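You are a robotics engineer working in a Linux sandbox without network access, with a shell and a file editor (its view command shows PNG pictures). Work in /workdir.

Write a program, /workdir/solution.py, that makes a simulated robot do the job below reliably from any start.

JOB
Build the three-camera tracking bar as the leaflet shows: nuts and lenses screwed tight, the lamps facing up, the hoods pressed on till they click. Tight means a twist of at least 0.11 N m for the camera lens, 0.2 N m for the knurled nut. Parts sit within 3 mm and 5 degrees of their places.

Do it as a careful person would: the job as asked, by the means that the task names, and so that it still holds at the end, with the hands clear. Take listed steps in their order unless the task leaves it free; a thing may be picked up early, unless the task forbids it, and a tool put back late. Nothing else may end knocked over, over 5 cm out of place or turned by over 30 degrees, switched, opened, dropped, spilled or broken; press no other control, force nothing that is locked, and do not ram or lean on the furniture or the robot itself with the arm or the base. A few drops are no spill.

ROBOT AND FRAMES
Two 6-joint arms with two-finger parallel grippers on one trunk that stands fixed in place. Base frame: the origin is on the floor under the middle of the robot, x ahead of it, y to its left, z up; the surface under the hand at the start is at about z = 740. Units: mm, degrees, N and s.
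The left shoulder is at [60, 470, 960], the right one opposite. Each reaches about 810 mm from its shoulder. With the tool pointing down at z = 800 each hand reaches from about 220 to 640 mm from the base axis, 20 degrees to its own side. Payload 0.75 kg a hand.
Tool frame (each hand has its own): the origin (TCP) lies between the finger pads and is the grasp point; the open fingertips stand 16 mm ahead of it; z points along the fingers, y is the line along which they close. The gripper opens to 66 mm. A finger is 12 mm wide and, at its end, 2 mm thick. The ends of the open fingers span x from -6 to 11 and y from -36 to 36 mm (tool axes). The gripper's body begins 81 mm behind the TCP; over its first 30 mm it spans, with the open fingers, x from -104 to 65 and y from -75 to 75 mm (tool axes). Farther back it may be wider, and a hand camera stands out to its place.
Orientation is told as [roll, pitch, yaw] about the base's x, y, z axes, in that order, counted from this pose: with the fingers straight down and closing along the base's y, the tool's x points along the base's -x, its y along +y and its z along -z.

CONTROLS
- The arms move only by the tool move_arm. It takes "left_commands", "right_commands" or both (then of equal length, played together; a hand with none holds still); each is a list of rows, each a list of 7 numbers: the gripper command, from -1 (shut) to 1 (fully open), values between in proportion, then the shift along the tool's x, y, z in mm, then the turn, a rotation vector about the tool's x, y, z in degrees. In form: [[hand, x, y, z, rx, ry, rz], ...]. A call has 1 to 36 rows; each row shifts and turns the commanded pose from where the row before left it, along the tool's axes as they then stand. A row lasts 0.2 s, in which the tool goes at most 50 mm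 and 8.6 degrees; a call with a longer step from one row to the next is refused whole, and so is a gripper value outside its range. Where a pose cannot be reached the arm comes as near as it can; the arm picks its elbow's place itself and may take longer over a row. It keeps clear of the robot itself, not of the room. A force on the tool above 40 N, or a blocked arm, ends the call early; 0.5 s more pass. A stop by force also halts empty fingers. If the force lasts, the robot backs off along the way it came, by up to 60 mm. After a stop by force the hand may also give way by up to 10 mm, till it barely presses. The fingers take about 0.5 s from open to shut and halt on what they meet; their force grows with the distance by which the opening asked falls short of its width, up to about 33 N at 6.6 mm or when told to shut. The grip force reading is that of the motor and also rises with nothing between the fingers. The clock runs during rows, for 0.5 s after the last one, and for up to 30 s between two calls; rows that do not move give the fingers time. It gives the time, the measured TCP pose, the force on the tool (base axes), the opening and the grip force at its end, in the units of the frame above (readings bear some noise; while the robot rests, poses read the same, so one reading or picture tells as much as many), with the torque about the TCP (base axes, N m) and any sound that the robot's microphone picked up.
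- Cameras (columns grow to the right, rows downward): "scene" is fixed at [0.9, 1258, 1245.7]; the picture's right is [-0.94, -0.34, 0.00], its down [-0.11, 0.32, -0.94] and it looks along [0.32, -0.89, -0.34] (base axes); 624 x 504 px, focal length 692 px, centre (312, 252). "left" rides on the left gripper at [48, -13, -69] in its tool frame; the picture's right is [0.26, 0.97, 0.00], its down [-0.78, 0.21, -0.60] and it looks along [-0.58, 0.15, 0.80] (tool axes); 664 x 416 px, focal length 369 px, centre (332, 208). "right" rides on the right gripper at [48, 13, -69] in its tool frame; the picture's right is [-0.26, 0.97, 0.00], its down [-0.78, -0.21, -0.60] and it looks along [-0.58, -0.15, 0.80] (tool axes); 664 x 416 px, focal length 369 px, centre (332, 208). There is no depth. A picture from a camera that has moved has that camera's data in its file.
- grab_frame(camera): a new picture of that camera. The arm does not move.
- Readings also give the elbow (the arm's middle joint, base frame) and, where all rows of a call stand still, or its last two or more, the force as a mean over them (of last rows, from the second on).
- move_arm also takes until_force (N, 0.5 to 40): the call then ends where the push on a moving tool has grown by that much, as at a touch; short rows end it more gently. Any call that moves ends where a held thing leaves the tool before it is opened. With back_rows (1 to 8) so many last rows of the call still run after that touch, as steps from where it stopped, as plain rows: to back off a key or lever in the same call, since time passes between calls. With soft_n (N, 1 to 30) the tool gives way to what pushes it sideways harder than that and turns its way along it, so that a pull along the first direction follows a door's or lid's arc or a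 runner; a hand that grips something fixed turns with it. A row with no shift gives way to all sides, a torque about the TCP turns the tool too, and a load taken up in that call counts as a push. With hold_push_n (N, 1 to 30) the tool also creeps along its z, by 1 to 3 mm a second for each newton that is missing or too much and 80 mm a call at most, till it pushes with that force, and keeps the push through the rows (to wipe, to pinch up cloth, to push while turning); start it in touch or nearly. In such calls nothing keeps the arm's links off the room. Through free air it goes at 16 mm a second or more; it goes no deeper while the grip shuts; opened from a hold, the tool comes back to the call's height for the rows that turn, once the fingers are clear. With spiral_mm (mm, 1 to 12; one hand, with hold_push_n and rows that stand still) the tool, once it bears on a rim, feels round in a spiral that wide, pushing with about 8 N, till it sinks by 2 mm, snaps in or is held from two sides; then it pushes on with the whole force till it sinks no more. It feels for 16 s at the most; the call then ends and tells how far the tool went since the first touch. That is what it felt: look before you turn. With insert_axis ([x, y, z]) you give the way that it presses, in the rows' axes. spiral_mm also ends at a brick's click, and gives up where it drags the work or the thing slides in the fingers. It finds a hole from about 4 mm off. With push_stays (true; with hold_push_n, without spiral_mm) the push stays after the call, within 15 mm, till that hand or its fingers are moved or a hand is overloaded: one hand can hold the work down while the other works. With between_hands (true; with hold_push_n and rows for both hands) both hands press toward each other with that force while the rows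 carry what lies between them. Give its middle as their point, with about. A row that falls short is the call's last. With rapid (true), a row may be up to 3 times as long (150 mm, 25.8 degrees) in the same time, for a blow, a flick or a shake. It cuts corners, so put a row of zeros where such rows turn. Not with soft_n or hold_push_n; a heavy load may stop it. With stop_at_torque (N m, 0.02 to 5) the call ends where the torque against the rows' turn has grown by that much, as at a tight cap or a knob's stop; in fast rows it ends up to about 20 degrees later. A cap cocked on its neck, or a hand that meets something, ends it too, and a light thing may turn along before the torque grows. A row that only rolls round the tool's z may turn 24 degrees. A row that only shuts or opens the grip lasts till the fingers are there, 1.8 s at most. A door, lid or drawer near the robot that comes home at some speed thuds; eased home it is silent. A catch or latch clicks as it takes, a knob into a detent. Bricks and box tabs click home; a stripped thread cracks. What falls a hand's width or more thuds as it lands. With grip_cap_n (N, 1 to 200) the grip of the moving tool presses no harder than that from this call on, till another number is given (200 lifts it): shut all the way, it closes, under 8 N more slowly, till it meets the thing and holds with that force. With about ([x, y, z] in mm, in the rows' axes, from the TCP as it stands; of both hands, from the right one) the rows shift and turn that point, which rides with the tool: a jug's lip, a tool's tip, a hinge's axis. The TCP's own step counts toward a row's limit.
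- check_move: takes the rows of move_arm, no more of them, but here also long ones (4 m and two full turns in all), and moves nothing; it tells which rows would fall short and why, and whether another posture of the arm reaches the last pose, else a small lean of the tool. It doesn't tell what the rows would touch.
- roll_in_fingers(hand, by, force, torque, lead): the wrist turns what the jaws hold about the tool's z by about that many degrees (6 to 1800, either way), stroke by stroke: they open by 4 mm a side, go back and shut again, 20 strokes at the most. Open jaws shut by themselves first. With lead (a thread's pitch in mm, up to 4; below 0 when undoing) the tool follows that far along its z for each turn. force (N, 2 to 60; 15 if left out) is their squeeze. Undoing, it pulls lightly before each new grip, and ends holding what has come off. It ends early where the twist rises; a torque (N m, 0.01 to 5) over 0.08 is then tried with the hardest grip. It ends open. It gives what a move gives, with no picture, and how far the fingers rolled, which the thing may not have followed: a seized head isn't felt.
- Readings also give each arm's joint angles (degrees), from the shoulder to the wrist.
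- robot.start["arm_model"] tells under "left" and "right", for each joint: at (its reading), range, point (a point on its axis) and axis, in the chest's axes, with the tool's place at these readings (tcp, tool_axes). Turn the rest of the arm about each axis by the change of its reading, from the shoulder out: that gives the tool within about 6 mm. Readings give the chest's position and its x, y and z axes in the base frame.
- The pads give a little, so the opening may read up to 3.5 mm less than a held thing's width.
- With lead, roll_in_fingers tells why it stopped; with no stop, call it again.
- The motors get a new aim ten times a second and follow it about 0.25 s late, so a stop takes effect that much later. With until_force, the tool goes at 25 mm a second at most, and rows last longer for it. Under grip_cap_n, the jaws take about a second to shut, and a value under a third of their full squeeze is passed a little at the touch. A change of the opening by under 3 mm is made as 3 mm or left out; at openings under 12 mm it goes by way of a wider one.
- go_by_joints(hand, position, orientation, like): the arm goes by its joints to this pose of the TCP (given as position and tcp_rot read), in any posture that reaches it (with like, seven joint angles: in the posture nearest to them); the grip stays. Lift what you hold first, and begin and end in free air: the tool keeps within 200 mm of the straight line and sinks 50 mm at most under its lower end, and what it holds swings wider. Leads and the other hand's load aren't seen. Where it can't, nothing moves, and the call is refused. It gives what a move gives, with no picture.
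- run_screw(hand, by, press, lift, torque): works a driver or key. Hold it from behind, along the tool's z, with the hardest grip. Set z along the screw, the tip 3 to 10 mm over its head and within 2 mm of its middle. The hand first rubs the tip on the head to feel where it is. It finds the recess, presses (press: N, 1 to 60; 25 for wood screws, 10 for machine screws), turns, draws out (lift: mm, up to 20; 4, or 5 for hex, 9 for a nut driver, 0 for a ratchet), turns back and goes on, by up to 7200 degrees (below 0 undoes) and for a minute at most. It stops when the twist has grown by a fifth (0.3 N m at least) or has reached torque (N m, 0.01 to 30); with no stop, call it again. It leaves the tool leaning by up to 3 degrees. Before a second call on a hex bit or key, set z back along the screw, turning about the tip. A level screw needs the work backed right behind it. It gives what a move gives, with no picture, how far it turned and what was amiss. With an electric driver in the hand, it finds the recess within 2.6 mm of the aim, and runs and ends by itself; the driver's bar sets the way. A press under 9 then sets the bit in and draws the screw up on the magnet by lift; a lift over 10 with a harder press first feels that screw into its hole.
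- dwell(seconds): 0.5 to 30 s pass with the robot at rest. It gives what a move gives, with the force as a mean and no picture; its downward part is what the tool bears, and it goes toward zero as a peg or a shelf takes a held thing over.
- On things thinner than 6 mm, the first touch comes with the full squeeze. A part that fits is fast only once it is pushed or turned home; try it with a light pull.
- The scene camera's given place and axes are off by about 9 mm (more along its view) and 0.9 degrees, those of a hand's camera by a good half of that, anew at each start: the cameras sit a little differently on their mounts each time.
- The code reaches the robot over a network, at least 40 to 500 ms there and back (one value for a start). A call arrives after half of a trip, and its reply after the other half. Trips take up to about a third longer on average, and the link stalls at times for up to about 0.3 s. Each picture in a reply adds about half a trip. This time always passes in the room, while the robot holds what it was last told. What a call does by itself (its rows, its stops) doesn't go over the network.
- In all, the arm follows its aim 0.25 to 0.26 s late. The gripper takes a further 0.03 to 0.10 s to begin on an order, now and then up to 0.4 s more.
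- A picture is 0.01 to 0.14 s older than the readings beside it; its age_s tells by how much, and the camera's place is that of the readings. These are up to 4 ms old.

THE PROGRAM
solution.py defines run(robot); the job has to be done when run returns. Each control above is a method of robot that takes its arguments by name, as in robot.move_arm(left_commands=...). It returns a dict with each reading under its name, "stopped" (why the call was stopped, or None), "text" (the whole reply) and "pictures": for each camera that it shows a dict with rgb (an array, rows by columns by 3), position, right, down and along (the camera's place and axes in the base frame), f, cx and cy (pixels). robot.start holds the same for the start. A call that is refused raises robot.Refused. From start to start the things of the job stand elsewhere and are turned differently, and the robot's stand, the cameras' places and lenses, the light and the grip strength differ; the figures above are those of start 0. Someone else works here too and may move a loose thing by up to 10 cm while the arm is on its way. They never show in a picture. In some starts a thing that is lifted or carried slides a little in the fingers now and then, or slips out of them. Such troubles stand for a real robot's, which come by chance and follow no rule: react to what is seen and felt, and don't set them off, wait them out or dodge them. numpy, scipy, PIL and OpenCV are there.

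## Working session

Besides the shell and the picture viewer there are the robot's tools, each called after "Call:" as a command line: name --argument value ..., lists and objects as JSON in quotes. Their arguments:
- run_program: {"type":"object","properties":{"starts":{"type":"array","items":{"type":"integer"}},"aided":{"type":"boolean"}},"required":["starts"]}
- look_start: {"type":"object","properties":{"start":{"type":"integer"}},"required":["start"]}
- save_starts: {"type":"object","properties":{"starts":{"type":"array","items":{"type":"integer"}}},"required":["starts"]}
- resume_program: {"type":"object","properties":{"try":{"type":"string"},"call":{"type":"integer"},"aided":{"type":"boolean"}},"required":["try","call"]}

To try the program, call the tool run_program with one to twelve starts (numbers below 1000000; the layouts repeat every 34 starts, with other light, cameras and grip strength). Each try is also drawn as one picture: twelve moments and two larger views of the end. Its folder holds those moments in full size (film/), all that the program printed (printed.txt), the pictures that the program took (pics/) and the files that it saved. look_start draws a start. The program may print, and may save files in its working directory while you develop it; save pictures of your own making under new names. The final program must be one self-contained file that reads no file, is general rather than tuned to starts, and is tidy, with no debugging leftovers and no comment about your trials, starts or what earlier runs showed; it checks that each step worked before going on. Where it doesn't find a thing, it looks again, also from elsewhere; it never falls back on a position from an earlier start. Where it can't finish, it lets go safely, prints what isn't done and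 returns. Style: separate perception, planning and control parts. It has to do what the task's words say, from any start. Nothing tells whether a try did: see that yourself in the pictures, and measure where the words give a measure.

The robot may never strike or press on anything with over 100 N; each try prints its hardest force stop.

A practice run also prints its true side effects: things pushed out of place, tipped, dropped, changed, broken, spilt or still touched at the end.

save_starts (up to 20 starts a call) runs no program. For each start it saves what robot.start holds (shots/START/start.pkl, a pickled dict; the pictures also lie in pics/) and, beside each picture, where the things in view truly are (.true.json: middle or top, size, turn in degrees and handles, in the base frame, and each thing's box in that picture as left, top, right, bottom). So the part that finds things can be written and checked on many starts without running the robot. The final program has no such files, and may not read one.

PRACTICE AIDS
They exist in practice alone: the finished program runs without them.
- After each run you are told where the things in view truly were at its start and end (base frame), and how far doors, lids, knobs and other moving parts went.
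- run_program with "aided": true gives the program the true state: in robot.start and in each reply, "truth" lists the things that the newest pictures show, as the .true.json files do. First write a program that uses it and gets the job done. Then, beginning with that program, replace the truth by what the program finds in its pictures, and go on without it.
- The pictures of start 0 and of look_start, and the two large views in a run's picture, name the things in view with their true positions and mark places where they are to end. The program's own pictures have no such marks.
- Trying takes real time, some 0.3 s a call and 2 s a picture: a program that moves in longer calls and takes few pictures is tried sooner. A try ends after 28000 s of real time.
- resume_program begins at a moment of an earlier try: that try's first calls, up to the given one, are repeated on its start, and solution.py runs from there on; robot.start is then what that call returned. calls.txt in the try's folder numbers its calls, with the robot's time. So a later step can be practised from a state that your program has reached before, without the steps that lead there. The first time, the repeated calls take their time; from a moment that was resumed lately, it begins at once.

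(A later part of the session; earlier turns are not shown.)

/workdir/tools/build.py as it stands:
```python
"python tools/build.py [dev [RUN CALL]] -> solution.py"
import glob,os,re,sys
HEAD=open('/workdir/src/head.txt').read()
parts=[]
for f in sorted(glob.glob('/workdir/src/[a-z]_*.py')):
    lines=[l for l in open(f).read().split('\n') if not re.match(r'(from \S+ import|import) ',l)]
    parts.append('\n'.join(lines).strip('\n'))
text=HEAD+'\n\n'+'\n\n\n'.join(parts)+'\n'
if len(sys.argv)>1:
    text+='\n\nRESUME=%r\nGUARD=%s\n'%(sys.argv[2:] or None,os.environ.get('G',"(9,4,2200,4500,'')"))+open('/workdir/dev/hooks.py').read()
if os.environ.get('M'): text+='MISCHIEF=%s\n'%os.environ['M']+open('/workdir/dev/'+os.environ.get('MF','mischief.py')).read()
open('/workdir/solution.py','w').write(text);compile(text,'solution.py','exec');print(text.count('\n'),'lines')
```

```bash
cd /workdir && cat src/j_job.py src/h_arm.py
```

```text
from i_skills import *
# ======================================================================================
# The job
# ======================================================================================

PATIENCE = 30            # views without finding anything new
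MOVES_PER_SLOT = 24


class Stuck(Exception):
    """The job can't be finished."""


class Job:
    def __init__(self, robot):
        self.rig, self.world = Rig(robot), World()
        self.planner = Planner(self.world, self.rig.arms)
        self.skills = Skills(self.rig, self.world, self.planner)
        self.steps, self.views_left, self.surveys_left = leaflet(), PATIENCE, 2

    def calibrate(self):
        """Learns each arm's errors from its finger tips and from unlike views of the chassis."""
        calibrations, kept = [arm.calibration for arm in self.rig.arms], []
        middle, place = None, 0
        for arm in self.rig.arms:
            calibration = arm.calibration
            for number in range(15):
                if number >= 5 and len(calibration.sightings) >= 4:
                    break
                guess = np.array([490, (0, 180, -180)[number % 3], TABLE + 10])
                tool = self.planner.calibration_view(arm, guess if middle is None else middle,
                                                     number % 5 if calibration.sightings else 4 * (number % 2))
                if tool is None:
                    continue
                self.skills.travel(arm, tool)
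                picture = arm.look()
                if len(calibration.finger_fits) < 3:
                    calibration.finger_fits += filter(None, [find_fingers(picture, calibration.given_mount, arm.opening)])
                    calibrate([calibration])
                    picture.free = ~picture.placed(arm.pose @ calibration.mount).covered(finger_hulls(arm.pose, arm.opening), 5)
                fit = find_chassis(picture)
                if fit and fit.count > 250:
                    seen = (picture.pose @ fit.pose)[:3, 3] + 10 * Z
                    place += bool(calibration.sightings and np.linalg.norm(seen - middle) > 30)
                    calibration.sightings.append((arm.joints, fit, place))
                    calibrate([calibration])
                    middle = (arm.pose @ calibration.mount @ fit.pose)[:3, 3] + 10 * Z
                kept.append((calibration, arm.joints, picture))
            if not (calibration.sightings and calibration.finger_fits):
                raise Stuck(f"the {arm.side} camera finds no chassis")
            self.planner.list_views(arm, picture)
        calibrate(calibrations)
        for calibration, joints, picture in kept:
            self.world.notice(picture.placed(calibration.tool(joints) @ calibration.mount))

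    def build(self):
        for slots in self.steps:
            self.world.open_slots, moves = [slot for slot in slots if slot not in self.world.fitted], 0
            while self.world.open_slots:
                try:
                    moves += self.advance(self.world.open_slots)
                except Setback as setback:
                    moves += 1
                    print(f"Trying anew: {setback}.")
                    self.recover()
                if moves > MOVES_PER_SLOT * (len(slots) + 1):
                    raise Stuck("too many tries")

    def recover(self):
        for arm in self.rig.arms:
            try:
                self.skills.recover(arm)
            except Setback as setback:
                print(f"While getting the {arm.side} hand clear: {setback}.")

    def advance(self, slots):
        """Does the next thing that the state of the table calls for. Returns the number of moves made."""
        world, planner, skills, kind = self.world, self.planner, self.skills, slots[0].kind
        bar, holder = world.bar, skills.holder
        placed = [(part, slot) for slot in slots for part in world.loose(kind)
                  if world.has_bar and slot.holds(bar, part) and not slot.perches(bar, part)]
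        if holder and world.has_bar:
            skills.put_down(holder, planner.stowing(skills.grasp, holder.held))
        elif placed and not placed[0][1].grip:
            self.record(*placed[0])
        elif placed and planner.bar_goal() is None:
            skills.fasten(*placed[0])
            self.record(*placed[0])
        elif world.missing() and self.views_left:
            self.search()
            return 0
        elif not (world.has_bar and world.loose(kind)):
            raise Stuck(f"no {kind.name if world.has_bar else 'chassis'} is found")
        elif unsure := [part for part in world.strays if part.seen_from > CLOSE and not part.kind.long]:
            unsure[0].seen_from = CLOSE
            skills.view(*planner.close_view(unsure[0]))
        elif (goal := planner.bar_goal()) is not None:
            self.make(planner.dragging(bar, goal))
        else:
            self.make(planner.fetching(slots))
        self.views_left = PATIENCE
        return 1

    def search(self):
        known = len(self.world.things)
        self.views_left -= 1
        self.skills.view(*self.planner.best_view(self.world.unsearched))
        if len(self.world.things) > known:
            self.views_left = max(self.views_left, PATIENCE // 2)

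    def record(self, part, slot):
        self.world.fit(part, slot)
        self.rig.clicked, self.planner.failed, self.planner.used_spots = False, [], []

    def make(self, move):
        if move is None:
            return self.survey_anew()
        self.planner.failed.append(move.grasp)
        self.skills.make(move)
        self.planner.failed.pop()
        self.planner.used_spots.append((move.tool @ move.grasp.held)[:3, 3])

    def survey_anew(self):
        """No move seems possible, which may be a mistake of sight: forgets where the loose parts are."""
        if not self.surveys_left:
            raise Stuck("no part can be taken as the things lie")
        self.surveys_left -= 1
        for part in list(self.world.parts):
            self.world.lose(part)

    def finish(self):
        """Leaves nothing in the hands, takes them away, and tells what isn't done."""
        for arm in self.rig.arms:
            try:
                if arm.load:
                    self.skills.put_down(arm, self.planner.stowing(self.skills.grasp, arm.held))
                self.skills.park(arm)
            except Setback as setback:
                print(f"While taking the {arm.side} hand away: {setback}.")
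        left = [slot.kind.name for slots in self.steps for slot in slots if slot not in self.world.fitted]
        print("Not fitted: " + ", ".join(left) + "." if left else "The tracking bar is built.")


def run(robot):
    job = Job(robot)
    try:
        job.calibrate()
        job.build()
    except (Stuck, Setback) as reason:
        print(f"Giving up: {reason}.")
        job.recover()
    job.finish()
from g_plan import *
# ======================================================================================
# Control: the arms
# ======================================================================================

ROW_SHIFT, ROW_TURN, ROW_ROLL, ROWS_PER_CALL = 46.0, 8.0, 23.9, 36
FRICTION_BAND = np.radians([0.33, 0.62, 0.36, 0.08, 0.03, 0.1])       # how far each joint trails its aim
STIFFNESS = np.degrees([1200, 3600, 3300, 1200, 1200, 500])           # of each joint, N mm per radian
FULL_GRIP = 200
SHOULDER = 1                 # of the joints
SIDEWAYS = [0, 1, 5]         # of a six-vector: what leaves the height and the tilt alone


class Setback(Exception):
    """A step did not go as planned; the job looks again and tries anew."""


def eased(length):
    """Fractions of a way that takes length rows at full speed, with a gentle start and end."""
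    count = max(2, int(np.ceil(length)) + 3)
    speeds = np.minimum(np.minimum(np.arange(count) + 1.0, np.arange(count, 0, -1) - 0.5) / 2.5, 1.0)
    return np.cumsum(speeds) / speeds.sum()


def rows_between(a, b, speed=ROW_SHIFT, swing=ROW_TURN):
    step = step_of(inverse(a) @ b)
    return max(np.linalg.norm(step[:3]) / speed, np.degrees(np.linalg.norm(step[3:])) / swing)


class Arm:
    """One arm with its hand and camera. Poses are true poses: the calibration is applied here.

    A joint only moves once its aim leads it by more than its friction band, so every move is
    planned as a path of joint angles, one for each row, and each joint's aim is put ahead by that band.
    """

    def __init__(self, rig, side):
        start = rig.robot.start
        self.rig, self.side, self.sign = rig, side, 1 if side == "left" else -1
        self.chain = Chain(start["arm_model"][side], frame(np.transpose(start["chest axes"]), start["chest position"]))
        self.read(start)
        mount = inverse(self.chain.pose(self.joints)) @ camera_pose(start["pictures"][side])
        self.calibration = Calibration(self.chain, mount)
        self.aim, self.grip = self.joints, FULL_OPENING
        self.load, self.held = None, None        # the part carried, and its pose in the tool frame
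        self.jams = 0                            # stops by force since it was taken

    def read(self, reply):
        told = frame(orientation(*reply[self.side + "_tcp_rot"]), reply[self.side + "_position"])
        self.joints = self.chain.nearest(told, self.chain.angles(reply[self.side + "_joint angles"]))
        self.opening = reply[self.side + "_opening"]
        self.twist = -told[:3, 2] @ reply[self.side + "_moment"]

    @property
    def pose(self):
        return self.calibration.tool(self.joints)

    @property
    def other(self):
        return self.rig.arms[self.sign > 0]

    @property
    def focus(self):
        """The point of the tool frame that has to be exact: the foot of the part carried, else the TCP."""
        return self.held[:3, 3] if self.load else np.zeros(3)

    @property
    def jacobian(self):
        """How the joints move the focus and turn the tool."""
        pose, jacobian = self.chain.pose_and_jacobian(self.joints + self.calibration.offsets)
        jacobian[:3] += np.cross(jacobian[3:].T, pose[:3, :3] @ self.focus).T
        return jacobian

    def gap(self, goal):
        """The shift of the focus and the turn, in the base's axes, that take the tool to a pose."""
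        now = self.pose
        return np.r_[carry(goal, self.focus) - carry(now, self.focus), rotvec_of(goal[:3, :3] @ now[:3, :3].T)]

    def posture(self, pose):
        joints = self.chain.posture(pose)
        return None if joints is None else joints - self.calibration.offsets

    def joints_for(self, pose, near):
        return self.chain.nearest(pose, near + self.calibration.offsets) - self.calibration.offsets

    def look(self):
        shot = self.rig.robot.grab_frame(camera=self.side)["pictures"][self.side]
        self.joints = self.chain.nearest(camera_pose(shot) @ inverse(self.calibration.given_mount), self.joints)
        hulls = [hull for arm in self.rig.arms for hull in finger_hulls(arm.pose, arm.opening)]
        return Picture(shot, self.pose @ self.calibration.mount, hulls + [carry(self.other.pose, HAND_HULL)])

    # Paths and rows

    def line(self, joints, goal, speed=ROW_SHIFT, swing=ROW_TURN):
        path, start = [joints], self.calibration.tool(joints)
        for part in eased(rows_between(start, goal, speed, swing)):
            path.append(self.joints_for(between(start, goal, part), path[-1]))
        return path[1:]

    def arc(self, start, goal, speed):
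        marks = [self.chain.pose(joints) for joints in np.linspace(start, goal, 9)]
        length = 8 * max(rows_between(a, b, speed) for a, b in zip(marks, marks[1:]))
        return [start + part * (goal - start) for part in eased(length)]

    def aims(self, path):
        """The aims that draw the joints along a path against their friction."""
        lead, passed, aims = np.clip(self.aim - self.joints, -FRICTION_BAND, FRICTION_BAND), self.joints, []
        for joints in path:
            moves = np.abs(joints - passed) > np.radians(0.03)
            lead = np.where(moves, np.sign(joints - passed) * FRICTION_BAND, lead)
            passed = np.where(moves, joints, passed)
            aims.append(joints + lead)
        return aims

    def play(self, aims, **options):
        steps, before = [], self.chain.pose(self.aim)
        for aim in aims:
            pose = self.chain.pose(aim)
            marks = [between(before, pose, part) for part in np.linspace(0, 1, int(rows_between(before, pose, 49, 8.5)) + 2)]
            steps += [step_of(inverse(a) @ b) for a, b in zip(marks, marks[1:])]
            before = pose
        stopped = self.send([(*step[:3], *np.degrees(step[3:])) for step in steps], aims[-1], **options)
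        if stopped:
            raise Setback(stopped)

    def send(self, steps, aim, **options):
        """Sends the steps that lead to this aim, and returns why they were stopped, if they were."""
        rows = np.c_[np.full(len(steps), 2 * self.grip / FULL_OPENING - 1), steps].tolist()
        for first in range(0, len(rows), ROWS_PER_CALL):
            stopped = self.rig.move(**{self.side + "_commands": rows[first:first + ROWS_PER_CALL]}, **options)
            if stopped:
                self.aim, self.jams = self.joints, self.jams + ("force on the tool" in stopped)
                return stopped
        self.aim = aim
        return None

    def follow(self, path, free=True):
        """Goes along a path. In free air no joint then is farther from its aim than its band."""
        self.play(self.aims(path + path[-1:]))
        if free:
            self.aim = self.joints + np.clip(self.aim - self.joints, -FRICTION_BAND, FRICTION_BAND)

    # Moves

    def glide(self, goal, speed=ROW_SHIFT, swing=ROW_TURN, free=True):
        self.follow(self.line(self.joints, goal, speed, swing), free)

    def wrist_step(self, x, y, yaw):
        """The turn of the wrist's joints that shifts the tool sideways and turns it about the vertical."""
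        return np.r_[np.zeros(3), np.linalg.lstsq(self.jacobian[SIDEWAYS, 3:], (x, y, yaw), rcond=None)[0]]

    def settle(self, goal, within=0.5, tries=5):
        """Brings the tool to a nearby pose. The big joints move in jerks, so the wrist does the last bit."""
        for _ in range(tries):
            gap, jacobian = self.gap(goal), self.jacobian
            step = self.wrist_step(*gap[SIDEWAYS])
            left = gap - jacobian @ step
            if abs(left[2]) > 2.5 or np.linalg.norm(left[3:]) > np.radians(1.1):
                step = self.joints_for(goal, self.joints) - self.joints
            elif np.linalg.norm(gap[:2]) < within and abs(gap[5]) < np.radians(0.7 * within):
                return
            length = rows_between(self.pose, self.calibration.tool(self.joints + 0.85 * step), 5, 2) - 1
            self.follow([self.joints + 0.85 * part * step for part in eased(length)])

    def sink(self, goal, stride, force):
        """Lowers the tool to a pose under it by the shoulder alone, while the wrist keeps it over that pose.

        It stops where it is held up with about that force. True if it has got there.
        """
        heights = [np.inf] * 3
        for _ in range(30):
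            gap, jacobian = self.gap(goal), self.jacobian
            lever, lead = -jacobian[2, SHOULDER], self.aim[SHOULDER] - self.joints[SHOULDER]
            push = max(0.0, lead - FRICTION_BAND[SHOULDER]) * STIFFNESS[SHOULDER] / lever
            if gap[2] > -1.2 or push > force or heights[-3] + gap[2] < 0.7:
                break
            heights.append(-gap[2])
            step = np.eye(6)[SHOULDER] * min(stride if push < 2 else 3, max(2, 0.5 - gap[2])) / lever
            step += self.wrist_step(*(gap - jacobian @ step * (0.7 if push < 2 else 0.3))[SIDEWAYS])
            aim = self.joints + step + np.sign(step) * FRICTION_BAND - push * jacobian[2] / STIFFNESS
            self.ease_to(aim, 3 + int(stride / 5))
        return self.gap(goal)[2] > -2.2

    def haul(self, goal):
        """Drags what the fingers hold to a pose, and pulls harder for as long as it lags."""
        self.glide(goal, speed=12, swing=1.5, free=False)
        for _ in range(4):
            lag = self.gap(goal)[:3] * (1, 1, 0)
            if np.linalg.norm(lag) < 3:
                return
            step = self.joints_for(moved(self.pose, unit(lag) * min(12, np.linalg.norm(lag))), self.joints) - self.joints
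            self.ease_to(self.aim + 0.9 * step, 5)

    def ease_to(self, aim, rows):
        self.play([self.aim + part * (aim - self.aim) for part in np.arange(1, rows + 1) / rows])

    def pressing_aim(self, force):
        """The aim at which the tool, held up where it is, pushes straight down with that force."""
        torques = -force * self.jacobian[2]
        return self.joints + torques / STIFFNESS + FRICTION_BAND * np.clip(torques / (60 * force), -1, 1)

    def press(self, force):
        self.ease_to(self.pressing_aim(force), 5)

    def wiggle(self, goal, force, radius, lever):
        """Presses and feels round the place over a pose for a hole, turning to and fro by as much at that lever."""
        aim = self.pressing_aim(force) + self.wrist_step(*self.gap(goal)[SIDEWAYS].clip(-3, 3))
        angles = np.linspace(0, 4 * np.pi, 17)
        sizes = radius * np.minimum(1, np.minimum(angles, angles[::-1]) / 1.5)
        self.play([aim + size * self.wrist_step(np.cos(angle), np.sin(angle), np.sin(2.5 * angle) / lever)
                   for angle, size in zip(angles, sizes)])

    def relax(self):
        """Takes the push off the tool."""
        self.play([(self.aim + self.joints) / 2, self.joints])

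    @property
    def roll(self):
        """The last joint's angle in degrees, counted the way that screws in."""
        return self.chain.handedness * np.degrees(self.joints[5])

    def roll_to(self, angle, rate=ROW_ROLL, **options):
        """Turns the last joint to this roll. True if it was stopped."""
        by = angle - self.chain.handedness * np.degrees(self.aim[5])
        count = int(abs(by) / rate) + 1
        steps = [(0, 0, 0, 0, 0, by / count)] * count + [(0,) * 6]
        return bool(self.send(steps, np.r_[self.aim[:5], self.chain.handedness * np.radians(angle)], **options))

    def open_to(self, opening):
        self.grip = min(opening, FULL_OPENING)
        self.play([self.aim] * 3)

    def close(self, force=FULL_GRIP):
        self.grip = 0.0
        self.play([self.aim] * 5, grip_cap_n=force)


class Rig:
    """The robot with both of its arms, and whether its microphone has heard a part click home."""

    def __init__(self, robot):
        self.robot, self.clicked = robot, False
        self.arms = Arm(self, "left"), Arm(self, "right")

    def move(self, **arguments):
        try:
            reply = self.robot.move_arm(**arguments)
        except self.robot.Refused as refusal:
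            raise Setback(f"a move was refused: {refusal}") from refusal
        for arm in self.arms:
            arm.read(reply)
        self.clicked |= any(line.startswith("heard") and ("snap" in line or "click" in line)
                            for line in reply["text"].splitlines())
        return reply["stopped"] or next((name for name in reply if "out of reach" in name), None)
```

```bash
cd /workdir
mkdir -p backup/c14a && cp src/* backup/c14a/ && G="(14,7,2600,9000,'')" python tools/build.py dev
```

```text
cp: -r not specified; omitting directory 'src/__pycache__'
```

Call:
run_program --starts '[228,229,230,231,232,233,234,235,236,237,251,260]' --aided true

```text
start 228: the program ran to its end; ended at 266 s after 113 calls; force stops 0; side effects: none; picture: runs/045_start228/film.png
truly, at the start (base frame, mm): tracker chassis middle [487.0, 126.0, 770.0], turned -90.0 degrees; tracker cover middle [638.0, 109.0, 758.0], turned -83.0 degrees; tracker camera middle [564.0, 476.0, 758.0], turned 108.0 degrees; lamp ring middle [400.0, -40.0, 745.0], turned 71.0 degrees; tracker camera middle [352.0, 89.0, 758.0], turned -76.0 degrees; lamp ring middle [578.0, -234.0, 745.0], turned -99.0 degrees; tracker camera middle [427.0, 370.0, 758.0], turned -178.0 degrees; lamp ring middle [500.0, -132.0, 745.0], turned -44.0 degrees; camera lens middle [654.0, 474.0, 754.0], turned -158.0 degrees; lens hood middle [547.0, -373.0, 758.0], turned 52.0 degrees; camera lens middle [621.0, 385.0, 754.0], turned 39.0 degrees; lens hood middle [342.0, -407.0, 758.0], turned 147.0 degrees; camera lens middle [377.0, 208.0, 754.0], turned 67.0 degrees; lens hood middle [380.0, -263.0, 758.0], turned -47.0 degrees; knurled nut middle [425.0, -126.0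, 748.0], turned 100.0 degrees; knurled nut middle [344.0, 340.0, 748.0], turned -152.0 degrees
truly, at the end (base frame, mm): tracker chassis middle [487.0, 126.0, 770.0], turned -90.0 degrees; tracker cover middle [638.0, 109.0, 758.0], turned -83.0 degrees; tracker camera middle [564.0, 476.0, 758.0], turned 108.0 degrees; lamp ring middle [400.0, -40.0, 745.0], turned 71.0 degrees; tracker camera middle [352.0, 89.0, 758.0], turned -76.0 degrees; tracker camera middle [427.0, 370.0, 758.0], turned -178.0 degrees; camera lens middle [654.0, 474.0, 754.0], turned -158.0 degrees; lens hood middle [547.0, -373.0, 758.0], turned 52.0 degrees; camera lens middle [621.0, 385.0, 754.0], turned 39.0 degrees; lens hood middle [342.0, -407.0, 758.0], turned 147.0 degrees; camera lens middle [377.0, 208.0, 754.0], turned 67.0 degrees; lens hood middle [380.0, -263.0, 758.0], turned -47.0 degrees; knurled nut middle [425.0, -126.0, 748.0], turned 100.0 degrees; knurled nut middle [344.0, 340.0, 748.0], turned -152.0 degrees
Trying anew: the chassis is not seen where it should be.
Giving up: no chassis is found.
Not fitted: hood.

start 229: the program ran to its end; ended at 477 s after 222 calls; force stops 0; side effects: none; picture: runs/045_start229/film.png
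truly, at the start (base frame, mm): tracker chassis middle [453.0, 3.0, 770.0], turned -90.0 degrees; tracker cover middle [572.0, -57.0, 758.0], turned 86.0 degrees; tracker camera middle [328.0, 133.0, 758.0], turned 96.0 degrees; lamp ring middle [414.0, -272.0, 745.0], turned 157.0 degrees; tracker camera middle [291.0, -26.0, 758.0], turned 32.0 degrees; lamp ring middle [518.0, -448.0, 745.0], turned 25.0 degrees; tracker camera middle [658.0, 275.0, 758.0], turned 180.0 degrees; lamp ring middle [328.0, -390.0, 745.0], turned -161.0 degrees; camera lens middle [565.0, 354.0, 754.0], turned 29.0 degrees; lens hood middle [489.0, -358.0, 758.0], turned 173.0 degrees; camera lens middle [348.0, 76.0, 754.0], turned 7.0 degrees; lens hood middle [324.0, -103.0, 758.0], turned 55.0 degrees; camera lens middle [413.0, 283.0, 754.0], turned -22.0 degrees; lens hood middle [609.0, -396.0, 758.0], turned -114.0 degrees; knurled nut middle [294.0, -268.0, 748.0], turned 177.0 degrees; knurled nut middle [359.0, 265.0, 748.0], turned -100.0 degrees
truly, at the end (base frame, mm): tracker chassis middle [453.0, 3.0, 770.0], turned -90.0 degrees; tracker cover middle [572.0, -57.0, 758.0], turned 86.0 degrees; tracker camera middle [328.0, 133.0, 758.0], turned 96.0 degrees; lamp ring middle [414.0, -272.0, 745.0], turned 157.0 degrees; tracker camera middle [291.0, -26.0, 758.0], turned 32.0 degrees; lamp ring middle [518.0, -448.0, 745.0], turned 25.0 degrees; tracker camera middle [658.0, 275.0, 758.0], turned 180.0 degrees; lamp ring middle [328.0, -390.0, 745.0], turned -161.0 degrees; camera lens middle [565.0, 354.0, 754.0], turned 29.0 degrees; lens hood middle [489.0, -358.0, 758.0], turned 173.0 degrees; camera lens middle [348.0, 76.0, 754.0], turned 7.0 degrees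; lens hood middle [324.0, -103.0, 758.0], turned 55.0 degrees; camera lens middle [413.0, 283.0, 754.0], turned -22.0 degrees; lens hood middle [609.0, -396.0, 758.0], turned -114.0 degrees; knurled nut middle [294.0, -268.0, 748.0], turned 177.0 degrees; knurled nut middle [359.0, 265.0, 748.0], turned -100.0 degrees
Trying anew: the chassis is not seen where it should be.
Trying anew: left hand out of reach, approached as far as the arm can.
Giving up: no chassis is found.
Not fitted: hood.

start 230: the program ran to its end; ended at 218 s after 99 calls; force stops 0; side effects: none; picture: runs/045_start230/film.png
truly, at the start (base frame, mm): tracker chassis middle [512.0, -64.0, 770.0], turned -97.0 degrees; tracker cover middle [642.0, -103.0, 758.0], turned 88.0 degrees; tracker camera middle [727.0, 253.0, 758.0], turned -96.0 degrees; lamp ring middle [666.0, -501.0, 745.0], turned -25.0 degrees; tracker camera middle [636.0, 402.0, 758.0], turned 178.0 degrees; lamp ring middle [386.0, -221.0, 745.0], turned 99.0 degrees; tracker camera middle [571.0, 337.0, 758.0], turned 25.0 degrees; lamp ring middle [453.0, -347.0, 745.0], turned -66.0 degrees; camera lens middle [369.0, 105.0, 754.0], turned -45.0 degrees; lens hood middle [423.0, -516.0, 758.0], turned -169.0 degrees; camera lens middle [683.0, 349.0, 754.0], turned 169.0 degrees; lens hood middle [585.0, -401.0, 758.0], turned -17.0 degrees; camera lens middle [389.0, 224.0, 754.0], turned 96.0 degrees; lens hood middle [740.0, -390.0, 758.0], turned -113.0 degrees; knurled nut middle [592.0, 236.0, 748.0], turned 161.0 degrees; knurled nut middle [367.0, -156.0, 748.0], turned 73.0 degrees
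truly, at the end (base frame, mm): tracker chassis middle [512.0, -64.0, 770.0], turned -97.0 degrees; tracker cover middle [642.0, -103.0, 758.0], turned 88.0 degrees; tracker camera middle [727.0, 253.0, 758.0], turned -96.0 degrees; lamp ring middle [666.0, -501.0, 745.0], turned -25.0 degrees; tracker camera middle [636.0, 402.0, 758.0], turned 178.0 degrees; lamp ring middle [386.0, -221.0, 745.0], turned 99.0 degrees; tracker camera middle [571.0, 337.0, 758.0], turned 25.0 degrees; lamp ring middle [453.0, -347.0, 745.0], turned -66.0 degrees; camera lens middle [369.0, 105.0, 754.0], turned -45.0 degrees; lens hood middle [423.0, -516.0, 758.0], turned -169.0 degrees; camera lens middle [683.0, 349.0, 754.0], turned 169.0 degrees; lens hood middle [585.0, -401.0, 758.0], turned -17.0 degrees; camera lens middle [389.0, 224.0, 754.0], turned 96.0 degrees; lens hood middle [740.0, -390.0, 758.0], turned -113.0 degrees; knurled nut middle [592.0, 236.0, 748.0], turned 161.0 degrees; knurled nut middle [367.0, -156.0, 748.0], turned 73.0 degrees
Trying anew: the chassis is not seen where it should be.
Trying anew: left hand out of reach, approached as far as the arm can.
Giving up: no chassis is found.
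Not fitted: hood.

start 231: the program ran to its end; ended at 193 s after 79 calls; force stops 0; side effects: none; picture: runs/045_start231/film.png
truly, at the start (base frame, mm): tracker chassis middle [508.0, -30.0, 770.0], turned -92.0 degrees; tracker cover middle [621.0, -64.0, 758.0], turned -89.0 degrees; tracker camera middle [413.0, -77.0, 758.0], turned -3.0 degrees; lamp ring middle [437.0, -309.0, 745.0], turned 75.0 degrees; tracker camera middle [508.0, 324.0, 758.0], turned -172.0 degrees; lamp ring middle [539.0, -321.0, 745.0], turned -135.0 degrees; tracker camera middle [399.0, 377.0, 758.0], turned -103.0 degrees; lamp ring middle [534.0, -422.0, 745.0], turned -180.0 degrees; camera lens middle [362.0, 41.0, 754.0], turned 165.0 degrees; lens hood middle [632.0, -428.0, 758.0], turned -12.0 degrees; camera lens middle [612.0, 198.0, 754.0], turned -34.0 degrees; lens hood middle [387.0, -194.0, 758.0], turned -114.0 degrees; camera lens middle [444.0, 306.0, 754.0], turned -129.0 degrees; lens hood middle [416.0, -396.0, 758.0], turned -55.0 degrees; knurled nut middle [337.0, -38.0, 748.0], turned -41.0 degrees; knurled nut middle [333.0, 114.0, 748.0], turned 96.0 degrees
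truly, at the end (base frame, mm): tracker chassis middle [508.0, -30.0, 770.0], turned -92.0 degrees; tracker cover middle [621.0, -64.0, 758.0], turned -89.0 degrees; tracker camera middle [413.0, -77.0, 758.0], turned -3.0 degrees; lamp ring middle [437.0, -309.0, 745.0], turned 75.0 degrees; tracker camera middle [508.0, 324.0, 758.0], turned -172.0 degrees; lamp ring middle [539.0, -321.0, 745.0], turned -135.0 degrees; tracker camera middle [399.0, 377.0, 758.0], turned -103.0 degrees; lamp ring middle [534.0, -422.0, 745.0], turned -180.0 degrees; camera lens middle [362.0, 41.0, 754.0], turned 165.0 degrees; lens hood middle [632.0, -428.0, 758.0], turned -12.0 degrees; camera lens middle [612.0, 198.0, 754.0], turned -34.0 degrees; lens hood middle [387.0, -194.0, 758.0], turned -114.0 degrees; camera lens middle [444.0, 306.0, 754.0], turned -129.0 degrees; lens hood middle [416.0, -396.0, 758.0], turned -55.0 degrees; knurled nut middle [337.0, -38.0, 748.0], turned -41.0 degrees; knurled nut middle [333.0, 114.0, 748.0], turned 96.0 degrees
Trying anew: the chassis is not seen where it should be.
Trying anew: left hand out of reach, approached as far as the arm can.
Giving up: no chassis is found.
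Not fitted: hood.

start 232: the program ran to its end; ended at 320 s after 137 calls; force stops 0; side effects: none; picture: runs/045_start232/film.png
truly, at the start (base frame, mm): tracker chassis middle [449.0, -4.0, 770.0], turned -88.0 degrees; tracker cover middle [568.0, 7.0, 758.0], turned -97.0 degrees; tracker camera middle [300.0, -44.0, 758.0], turned -68.0 degrees; lamp ring middle [601.0, -254.0, 745.0], turned -93.0 degrees; tracker camera middle [374.0, -48.0, 758.0], turned 178.0 degrees; lamp ring middle [650.0, -352.0, 745.0], turned -52.0 degrees; tracker camera middle [398.0, 305.0, 758.0], turned 27.0 degrees; lamp ring middle [315.0, -164.0, 745.0], turned -9.0 degrees; camera lens middle [301.0, 296.0, 754.0], turned 67.0 degrees; lens hood middle [352.0, -288.0, 758.0], turned 16.0 degrees; camera lens middle [272.0, 190.0, 754.0], turned 19.0 degrees; lens hood middle [510.0, -370.0, 758.0], turned 91.0 degrees; camera lens middle [435.0, 485.0, 754.0], turned -83.0 degrees; lens hood middle [486.0, -269.0, 758.0], turned 110.0 degrees; knurled nut middle [370.0, 107.0, 748.0], turned 13.0 degrees; knurled nut middle [276.0, -282.0, 748.0], turned 151.0 degrees
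truly, at the end (base frame, mm): tracker chassis middle [449.0, -4.0, 770.0], turned -88.0 degrees; tracker cover middle [568.0, 7.0, 758.0], turned -97.0 degrees; tracker camera middle [300.0, -44.0, 758.0], turned -68.0 degrees; lamp ring middle [601.0, -254.0, 745.0], turned -93.0 degrees; tracker camera middle [374.0, -48.0, 758.0], turned 178.0 degrees; lamp ring middle [650.0, -352.0, 745.0], turned -52.0 degrees; tracker camera middle [398.0, 305.0, 758.0], turned 27.0 degrees; lamp ring middle [315.0, -164.0, 745.0], turned -9.0 degrees; camera lens middle [301.0, 296.0, 754.0], turned 67.0 degrees; lens hood middle [352.0, -288.0, 758.0], turned 16.0 degrees; camera lens middle [272.0, 190.0, 754.0], turned 19.0 degrees; lens hood middle [510.0, -370.0, 758.0], turned 91.0 degrees; camera lens middle [435.0, 485.0, 754.0], turned -83.0 degrees; lens hood middle [486.0, -269.0, 758.0], turned 110.0 degrees; knurled nut middle [370.0, 107.0, 748.0], turned 13.0 degrees; knurled nut middle [276.0, -282.0, 748.0], turned 151.0 degrees
Trying anew: the chassis is not seen where it should be.
Trying anew: left hand out of reach, approached as far as the arm can.
Giving up: no chassis is found.
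Not fitted: hood.

start 233: the program ran to its end; ended at 484 s after 202 calls; force stops 0; side effects: none; picture: runs/045_start233/film.png
truly, at the start (base frame, mm): tracker chassis middle [424.0, 58.0, 770.0], turned -89.0 degrees; tracker cover middle [567.0, 85.0, 758.0], turned -79.0 degrees; tracker camera middle [325.0, 107.0, 758.0], turned 166.0 degrees; lamp ring middle [303.0, -160.0, 745.0], turned -145.0 degrees; tracker camera middle [691.0, 359.0, 758.0], turned -142.0 degrees; lamp ring middle [287.0, -325.0, 745.0], turned -91.0 degrees; tracker camera middle [303.0, 175.0, 758.0], turned -48.0 degrees; lamp ring middle [534.0, -227.0, 745.0], turned -47.0 degrees; camera lens middle [540.0, 334.0, 754.0], turned 39.0 degrees; lens hood middle [377.0, -323.0, 758.0], turned 130.0 degrees; camera lens middle [468.0, 557.0, 754.0], turned -166.0 degrees; lens hood middle [315.0, -65.0, 758.0], turned -166.0 degrees; camera lens middle [435.0, 318.0, 754.0], turned 37.0 degrees; lens hood middle [699.0, -262.0, 758.0], turned -97.0 degrees; knurled nut middle [351.0, 425.0, 748.0], turned -128.0 degrees; knurled nut middle [312.0, 31.0, 748.0], turned -103.0 degrees
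truly, at the end (base frame, mm): tracker chassis middle [424.0, 58.0, 770.0], turned -89.0 degrees; tracker cover middle [567.0, 85.0, 758.0], turned -79.0 degrees; tracker camera middle [325.0, 107.0, 758.0], turned 166.0 degrees; lamp ring middle [303.0, -160.0, 745.0], turned -145.0 degrees; tracker camera middle [691.0, 359.0, 758.0], turned -142.0 degrees; lamp ring middle [287.0, -325.0, 745.0], turned -91.0 degrees; tracker camera middle [303.0, 175.0, 758.0], turned -48.0 degrees; camera lens middle [540.0, 334.0, 754.0], turned 39.0 degrees; lens hood middle [377.0, -323.0, 758.0], turned 130.0 degrees; camera lens middle [468.0, 557.0, 754.0], turned -166.0 degrees; lens hood middle [315.0, -65.0, 758.0], turned -166.0 degrees; camera lens middle [435.0, 318.0, 754.0], turned 37.0 degrees; lens hood middle [699.0, -262.0, 758.0], turned -97.0 degrees; knurled nut middle [351.0, 425.0, 748.0], turned -128.0 degrees; knurled nut middle [312.0, 31.0, 748.0], turned -103.0 degrees
Trying anew: the chassis is not seen where it should be.
Trying anew: left hand out of reach, approached as far as the arm can.
Giving up: no chassis is found.
Not fitted: hood.

start 234: the program ran to its end; ended at 176 s after 80 calls; force stops 0; side effects: none; picture: runs/045_start234/film.png
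truly, at the start (base frame, mm): tracker chassis middle [459.0, 24.0, 770.0], turned -91.0 degrees; tracker cover middle [590.0, 0.0, 758.0], turned -95.0 degrees; tracker camera middle [333.0, 338.0, 758.0], turned 24.0 degrees; lamp ring middle [357.0, -212.0, 745.0], turned -1.0 degrees; tracker camera middle [350.0, 155.0, 758.0], turned -173.0 degrees; lamp ring middle [661.0, -285.0, 745.0], turned 36.0 degrees; tracker camera middle [550.0, 480.0, 758.0], turned -48.0 degrees; lamp ring middle [397.0, -369.0, 745.0], turned 121.0 degrees; camera lens middle [556.0, 244.0, 754.0], turned -123.0 degrees; lens hood middle [312.0, -18.0, 758.0], turned 89.0 degrees; camera lens middle [349.0, 270.0, 754.0], turned 84.0 degrees; lens hood middle [480.0, -282.0, 758.0], turned 23.0 degrees; camera lens middle [492.0, 442.0, 754.0], turned -179.0 degrees; lens hood middle [743.0, -312.0, 758.0], turned 171.0 degrees; knurled nut middle [317.0, 78.0, 748.0], turned -73.0 degrees; knurled nut middle [302.0, 220.0, 748.0], turned -82.0 degrees
truly, at the end (base frame, mm): tracker chassis middle [459.0, 24.0, 770.0], turned -91.0 degrees; tracker cover middle [590.0, 0.0, 758.0], turned -95.0 degrees; tracker camera middle [333.0, 338.0, 758.0], turned 24.0 degrees; lamp ring middle [357.0, -212.0, 745.0], turned -1.0 degrees; tracker camera middle [350.0, 155.0, 758.0], turned -173.0 degrees; lamp ring middle [661.0, -285.0, 745.0], turned 36.0 degrees; lamp ring middle [397.0, -369.0, 745.0], turned 121.0 degrees; camera lens middle [556.0, 244.0, 754.0], turned -123.0 degrees; lens hood middle [312.0, -18.0, 758.0], turned 89.0 degrees; camera lens middle [349.0, 270.0, 754.0], turned 84.0 degrees; lens hood middle [480.0, -282.0, 758.0], turned 23.0 degrees;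 lens hood middle [743.0, -312.0, 758.0], turned 171.0 degrees; knurled nut middle [317.0, 78.0, 748.0], turned -73.0 degrees; knurled nut middle [302.0, 220.0, 748.0], turned -82.0 degrees
Trying anew: the chassis is not seen where it should be.
Trying anew: left hand out of reach, approached as far as the arm can.
Giving up: no chassis is found.
Not fitted: hood.

start 235: the program ran to its end; ended at 229 s after 101 calls; force stops 0; side effects: none; picture: runs/045_start235/film.png
truly, at the start (base frame, mm): tracker chassis middle [478.0, 57.0, 770.0], turned -92.0 degrees; tracker cover middle [605.0, 50.0, 758.0], turned -90.0 degrees; tracker camera middle [392.0, 184.0, 758.0], turned -92.0 degrees; lamp ring middle [490.0, -257.0, 745.0], turned 5.0 degrees; tracker camera middle [674.0, 193.0, 758.0], turned -126.0 degrees; lamp ring middle [560.0, -207.0, 745.0], turned 141.0 degrees; tracker camera middle [756.0, 331.0, 758.0], turned -2.0 degrees; lamp ring middle [656.0, -223.0, 745.0], turned 49.0 degrees; camera lens middle [360.0, 277.0, 754.0], turned -78.0 degrees; lens hood middle [375.0, -87.0, 758.0], turned 167.0 degrees; camera lens middle [627.0, 319.0, 754.0], turned -23.0 degrees; lens hood middle [408.0, -295.0, 758.0], turned -139.0 degrees; camera lens middle [468.0, 376.0, 754.0], turned 38.0 degrees; lens hood middle [573.0, -354.0, 758.0], turned 104.0 degrees; knurled nut middle [539.0, 339.0, 748.0], turned 61.0 degrees; knurled nut middle [371.0, -21.0, 748.0], turned -90.0 degrees
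truly, at the end (base frame, mm): tracker chassis middle [478.0, 57.0, 770.0], turned -92.0 degrees; tracker cover middle [605.0, 50.0, 758.0], turned -90.0 degrees; tracker camera middle [392.0, 184.0, 758.0], turned -92.0 degrees; lamp ring middle [490.0, -257.0, 745.0], turned 5.0 degrees; tracker camera middle [674.0, 193.0, 758.0], turned -126.0 degrees; lamp ring middle [560.0, -207.0, 745.0], turned 141.0 degrees; tracker camera middle [756.0, 331.0, 758.0], turned -2.0 degrees; camera lens middle [360.0, 277.0, 754.0], turned -78.0 degrees; lens hood middle [375.0, -87.0, 758.0], turned 167.0 degrees; camera lens middle [627.0, 319.0, 754.0], turned -23.0 degrees; lens hood middle [408.0, -295.0, 758.0], turned -139.0 degrees; camera lens middle [468.0, 376.0, 754.0], turned 38.0 degrees; lens hood middle [573.0, -354.0, 758.0], turned 104.0 degrees; knurled nut middle [539.0, 339.0, 748.0], turned 61.0 degrees; knurled nut middle [371.0, -21.0, 748.0], turned -90.0 degrees
Trying anew: the chassis is not seen where it should be.
Trying anew: left hand out of reach, approached as far as the arm can.
Giving up: no chassis is found.
Not fitted: hood.

start 236: the program ran to its end; ended at 1081 s after 563 calls; force stops 0; side effects: none; picture: runs/045_start236/film.png
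truly, at the start (base frame, mm): tracker chassis middle [469.0, 59.0, 770.0], turned -82.0 degrees; tracker cover middle [607.0, 106.0, 758.0], turned 89.0 degrees; tracker camera middle [488.0, 358.0, 758.0], turned -152.0 degrees; lamp ring middle [470.0, -303.0, 745.0], turned -113.0 degrees; tracker camera middle [342.0, 157.0, 758.0], turned 176.0 degrees; lamp ring middle [285.0, 41.0, 745.0], turned -164.0 degrees; tracker camera middle [317.0, 427.0, 758.0], turned 52.0 degrees; lamp ring middle [362.0, -42.0, 745.0], turned 143.0 degrees; camera lens middle [661.0, 402.0, 754.0], turned -158.0 degrees; lens hood middle [677.0, -189.0, 758.0], turned 21.0 degrees; camera lens middle [414.0, 436.0, 754.0], turned -123.0 degrees; lens hood middle [583.0, -256.0, 758.0], turned -141.0 degrees; camera lens middle [370.0, 331.0, 754.0], turned -85.0 degrees; lens hood middle [359.0, -372.0, 758.0], turned 163.0 degrees; knurled nut middle [373.0, 82.0, 748.0], turned 58.0 degrees; knurled nut middle [287.0, -20.0, 748.0], turned 51.0 degrees
truly, at the end (base frame, mm): tracker chassis middle [469.0, 59.0, 770.0], turned -82.0 degrees; tracker cover middle [607.0, 106.0, 758.0], turned 89.0 degrees; tracker camera middle [488.0, 358.0, 758.0], turned -152.0 degrees; lamp ring middle [470.0, -303.0, 745.0], turned -113.0 degrees; tracker camera middle [342.0, 157.0, 758.0], turned 176.0 degrees; lamp ring middle [285.0, 41.0, 745.0], turned -164.0 degrees; tracker camera middle [317.0, 427.0, 758.0], turned 52.0 degrees; lamp ring middle [362.0, -42.0, 745.0], turned 143.0 degrees; camera lens middle [661.0, 402.0, 754.0], turned -158.0 degrees; lens hood middle [677.0, -189.0, 758.0], turned 21.0 degrees; camera lens middle [414.0, 436.0, 754.0], turned -123.0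 degrees; lens hood middle [583.0, -256.0, 758.0], turned -141.0 degrees; camera lens middle [370.0, 331.0, 754.0], turned -85.0 degrees; lens hood middle [359.0, -372.0, 758.0], turned 163.0 degrees; knurled nut middle [373.0, 82.0, 748.0], turned 58.0 degrees; knurled nut middle [287.0, -20.0, 748.0], turned 51.0 degrees
Trying anew: the chassis is not seen where it should be.
Trying anew: left hand out of reach, approached as far as the arm can.
Giving up: no chassis is found.
Not fitted: hood.

start 237: the program ran to its end; ended at 193 s after 84 calls; force stops 0; side effects: none; picture: runs/045_start237/film.png
truly, at the start (base frame, mm): tracker chassis middle [472.0, -67.0, 770.0], turned -89.0 degrees; tracker cover middle [596.0, 36.0, 758.0], turned -98.0 degrees; tracker camera middle [379.0, 112.0, 758.0], turned -160.0 degrees; lamp ring middle [426.0, -482.0, 745.0], turned -25.0 degrees; tracker camera middle [639.0, 295.0, 758.0], turned 42.0 degrees; lamp ring middle [555.0, -526.0, 745.0], turned -44.0 degrees; tracker camera middle [363.0, 381.0, 758.0], turned -6.0 degrees; lamp ring middle [343.0, -306.0, 745.0], turned 121.0 degrees; camera lens middle [507.0, 370.0, 754.0], turned -101.0 degrees; lens hood middle [527.0, -361.0, 758.0], turned -68.0 degrees; camera lens middle [425.0, 192.0, 754.0], turned 20.0 degrees; lens hood middle [727.0, -286.0, 758.0], turned 74.0 degrees; camera lens middle [363.0, 210.0, 754.0], turned 77.0 degrees; lens hood middle [696.0, -409.0, 758.0], turned 36.0 degrees; knurled nut middle [323.0, -225.0, 748.0], turned -169.0 degrees; knurled nut middle [405.0, -318.0, 748.0], turned -84.0 degrees
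truly, at the end (base frame, mm): tracker chassis middle [472.0, -67.0, 770.0], turned -89.0 degrees; tracker cover middle [596.0, 36.0, 758.0], turned -98.0 degrees; tracker camera middle [379.0, 112.0, 758.0], turned -160.0 degrees; lamp ring middle [426.0, -482.0, 745.0], turned -25.0 degrees; tracker camera middle [639.0, 295.0, 758.0], turned 42.0 degrees; lamp ring middle [555.0, -526.0, 745.0], turned -44.0 degrees; tracker camera middle [363.0, 381.0, 758.0], turned -6.0 degrees; lamp ring middle [343.0, -306.0, 745.0], turned 121.0 degrees; camera lens middle [507.0, 370.0, 754.0], turned -101.0 degrees; lens hood middle [527.0, -361.0, 758.0], turned -68.0 degrees; camera lens middle [425.0, 192.0, 754.0], turned 20.0 degrees; lens hood middle [727.0, -286.0, 758.0], turned 74.0 degrees; camera lens middle [363.0, 210.0, 754.0], turned 77.0 degrees; lens hood middle [696.0, -409.0, 758.0], turned 36.0 degrees; knurled nut middle [323.0, -225.0, 748.0], turned -169.0 degrees; knurled nut middle [405.0, -318.0, 748.0], turned -84.0 degrees
Trying anew: the chassis is not seen where it should be.
Trying anew: left hand out of reach, approached as far as the arm can.
Giving up: no chassis is found.
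Not fitted: hood.

start 251: the program ran to its end; ended at 198 s after 75 calls; force stops 0; side effects: none; picture: runs/045_start251/film.png
truly, at the start (base frame, mm): tracker chassis middle [445.0, 57.0, 770.0], turned -93.0 degrees; tracker cover middle [591.0, 77.0, 758.0], turned -97.0 degrees; tracker camera middle [311.0, 174.0, 758.0], turned 126.0 degrees; lamp ring middle [550.0, -268.0, 745.0], turned -3.0 degrees; tracker camera middle [542.0, 371.0, 758.0], turned -117.0 degrees; lamp ring middle [445.0, -355.0, 745.0], turned 73.0 degrees; tracker camera middle [431.0, 442.0, 758.0], turned 178.0 degrees; lamp ring middle [347.0, -325.0, 745.0], turned 33.0 degrees; camera lens middle [340.0, 312.0, 754.0], turned -61.0 degrees; lens hood middle [342.0, -63.0, 758.0], turned -17.0 degrees; camera lens middle [496.0, 509.0, 754.0], turned 143.0 degrees; lens hood middle [402.0, -242.0, 758.0], turned -96.0 degrees; camera lens middle [538.0, 447.0, 754.0], turned 38.0 degrees; lens hood middle [669.0, -384.0, 758.0], turned -29.0 degrees; knurled nut middle [460.0, 344.0, 748.0], turned -64.0 degrees; knurled nut middle [362.0, -163.0, 748.0], turned 171.0 degrees
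truly, at the end (base frame, mm): tracker chassis middle [445.0, 57.0, 770.0], turned -93.0 degrees; tracker cover middle [591.0, 77.0, 758.0], turned -97.0 degrees; tracker camera middle [311.0, 174.0, 758.0], turned 126.0 degrees; tracker camera middle [542.0, 371.0, 758.0], turned -117.0 degrees; lamp ring middle [445.0, -355.0, 745.0], turned 73.0 degrees; tracker camera middle [431.0, 442.0, 758.0], turned 178.0 degrees; lamp ring middle [347.0, -325.0, 745.0], turned 33.0 degrees; camera lens middle [340.0, 312.0, 754.0], turned -61.0 degrees; lens hood middle [342.0, -63.0, 758.0], turned -17.0 degrees; camera lens middle [496.0, 509.0, 754.0], turned 143.0 degrees; lens hood middle [402.0, -242.0, 758.0], turned -96.0 degrees; camera lens middle [538.0, 447.0, 754.0], turned 38.0 degrees; lens hood middle [669.0, -384.0, 758.0], turned -29.0 degrees; knurled nut middle [460.0, 344.0, 748.0], turned -64.0 degrees; knurled nut middle [362.0, -163.0, 748.0], turned 171.0 degrees
Trying anew: the chassis is not seen where it should be.
Trying anew: left hand out of reach, approached as far as the arm can.
Giving up: no chassis is found.
Not fitted: hood.

start 260: the program ran to its end; ended at 219 s after 81 calls; force stops 0; side effects: none; picture: runs/045_start260/film.png
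truly, at the start (base frame, mm): tracker chassis middle [430.0, -50.0, 770.0], turned -90.0 degrees; tracker cover middle [560.0, -12.0, 758.0], turned -105.0 degrees; tracker camera middle [348.0, 65.0, 758.0], turned -12.0 degrees; lamp ring middle [620.0, -380.0, 745.0], turned -147.0 degrees; tracker camera middle [567.0, 353.0, 758.0], turned -119.0 degrees; lamp ring middle [531.0, -286.0, 745.0], turned -92.0 degrees; tracker camera middle [312.0, 299.0, 758.0], turned -178.0 degrees; lamp ring middle [502.0, -535.0, 745.0], turned -36.0 degrees; camera lens middle [402.0, 402.0, 754.0], turned 96.0 degrees; lens hood middle [309.0, -336.0, 758.0], turned 20.0 degrees; camera lens middle [347.0, 159.0, 754.0], turned -127.0 degrees; lens hood middle [310.0, -147.0, 758.0], turned 110.0 degrees; camera lens middle [388.0, 348.0, 754.0], turned -24.0 degrees; lens hood middle [501.0, -448.0, 758.0], turned -77.0 degrees; knurled nut middle [266.0, 8.0, 748.0], turned 50.0 degrees; knurled nut middle [403.0, -335.0, 748.0], turned -163.0 degrees
truly, at the end (base frame, mm): tracker chassis middle [430.0, -50.0, 770.0], turned -90.0 degrees; tracker cover middle [560.0, -12.0, 758.0], turned -105.0 degrees; tracker camera middle [348.0, 65.0, 758.0], turned -12.0 degrees; lamp ring middle [620.0, -380.0, 745.0], turned -147.0 degrees; tracker camera middle [567.0, 353.0, 758.0], turned -119.0 degrees; lamp ring middle [531.0, -286.0, 745.0], turned -92.0 degrees; tracker camera middle [312.0, 299.0, 758.0], turned -178.0 degrees; lamp ring middle [502.0, -535.0, 745.0], turned -36.0 degrees; camera lens middle [402.0, 402.0, 754.0], turned 96.0 degrees; lens hood middle [309.0, -336.0, 758.0], turned 20.0 degrees; camera lens middle [347.0, 159.0, 754.0],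 turned -127.0 degrees; lens hood middle [310.0, -147.0, 758.0], turned 110.0 degrees; camera lens middle [388.0, 348.0, 754.0], turned -24.0 degrees; lens hood middle [501.0, -448.0, 758.0], turned -77.0 degrees; knurled nut middle [266.0, 8.0, 748.0], turned 50.0 degrees; knurled nut middle [403.0, -335.0, 748.0], turned -163.0 degrees
Trying anew: the chassis is not seen where it should be.
Trying anew: left hand out of reach, approached as far as the arm can.
Giving up: no chassis is found.
Not fitted: hood.
```

```bash
cd /workdir && cp src/*.py src/head.txt backup/c14a/ ; G="(14,7,2600,9000,'')" python tools/build.py dev; grep -n "RESUME\|041_start" solution.py | head
```

```text
2693 lines
2554:RESUME=None
2682:        if RESUME:
2685:            job=U(open(f'/workdir/runs/{RESUME[0]}/state/{RESUME[1]}.pkl','rb')).load();_D.job=job;_D.n=int(RESUME[1])
```

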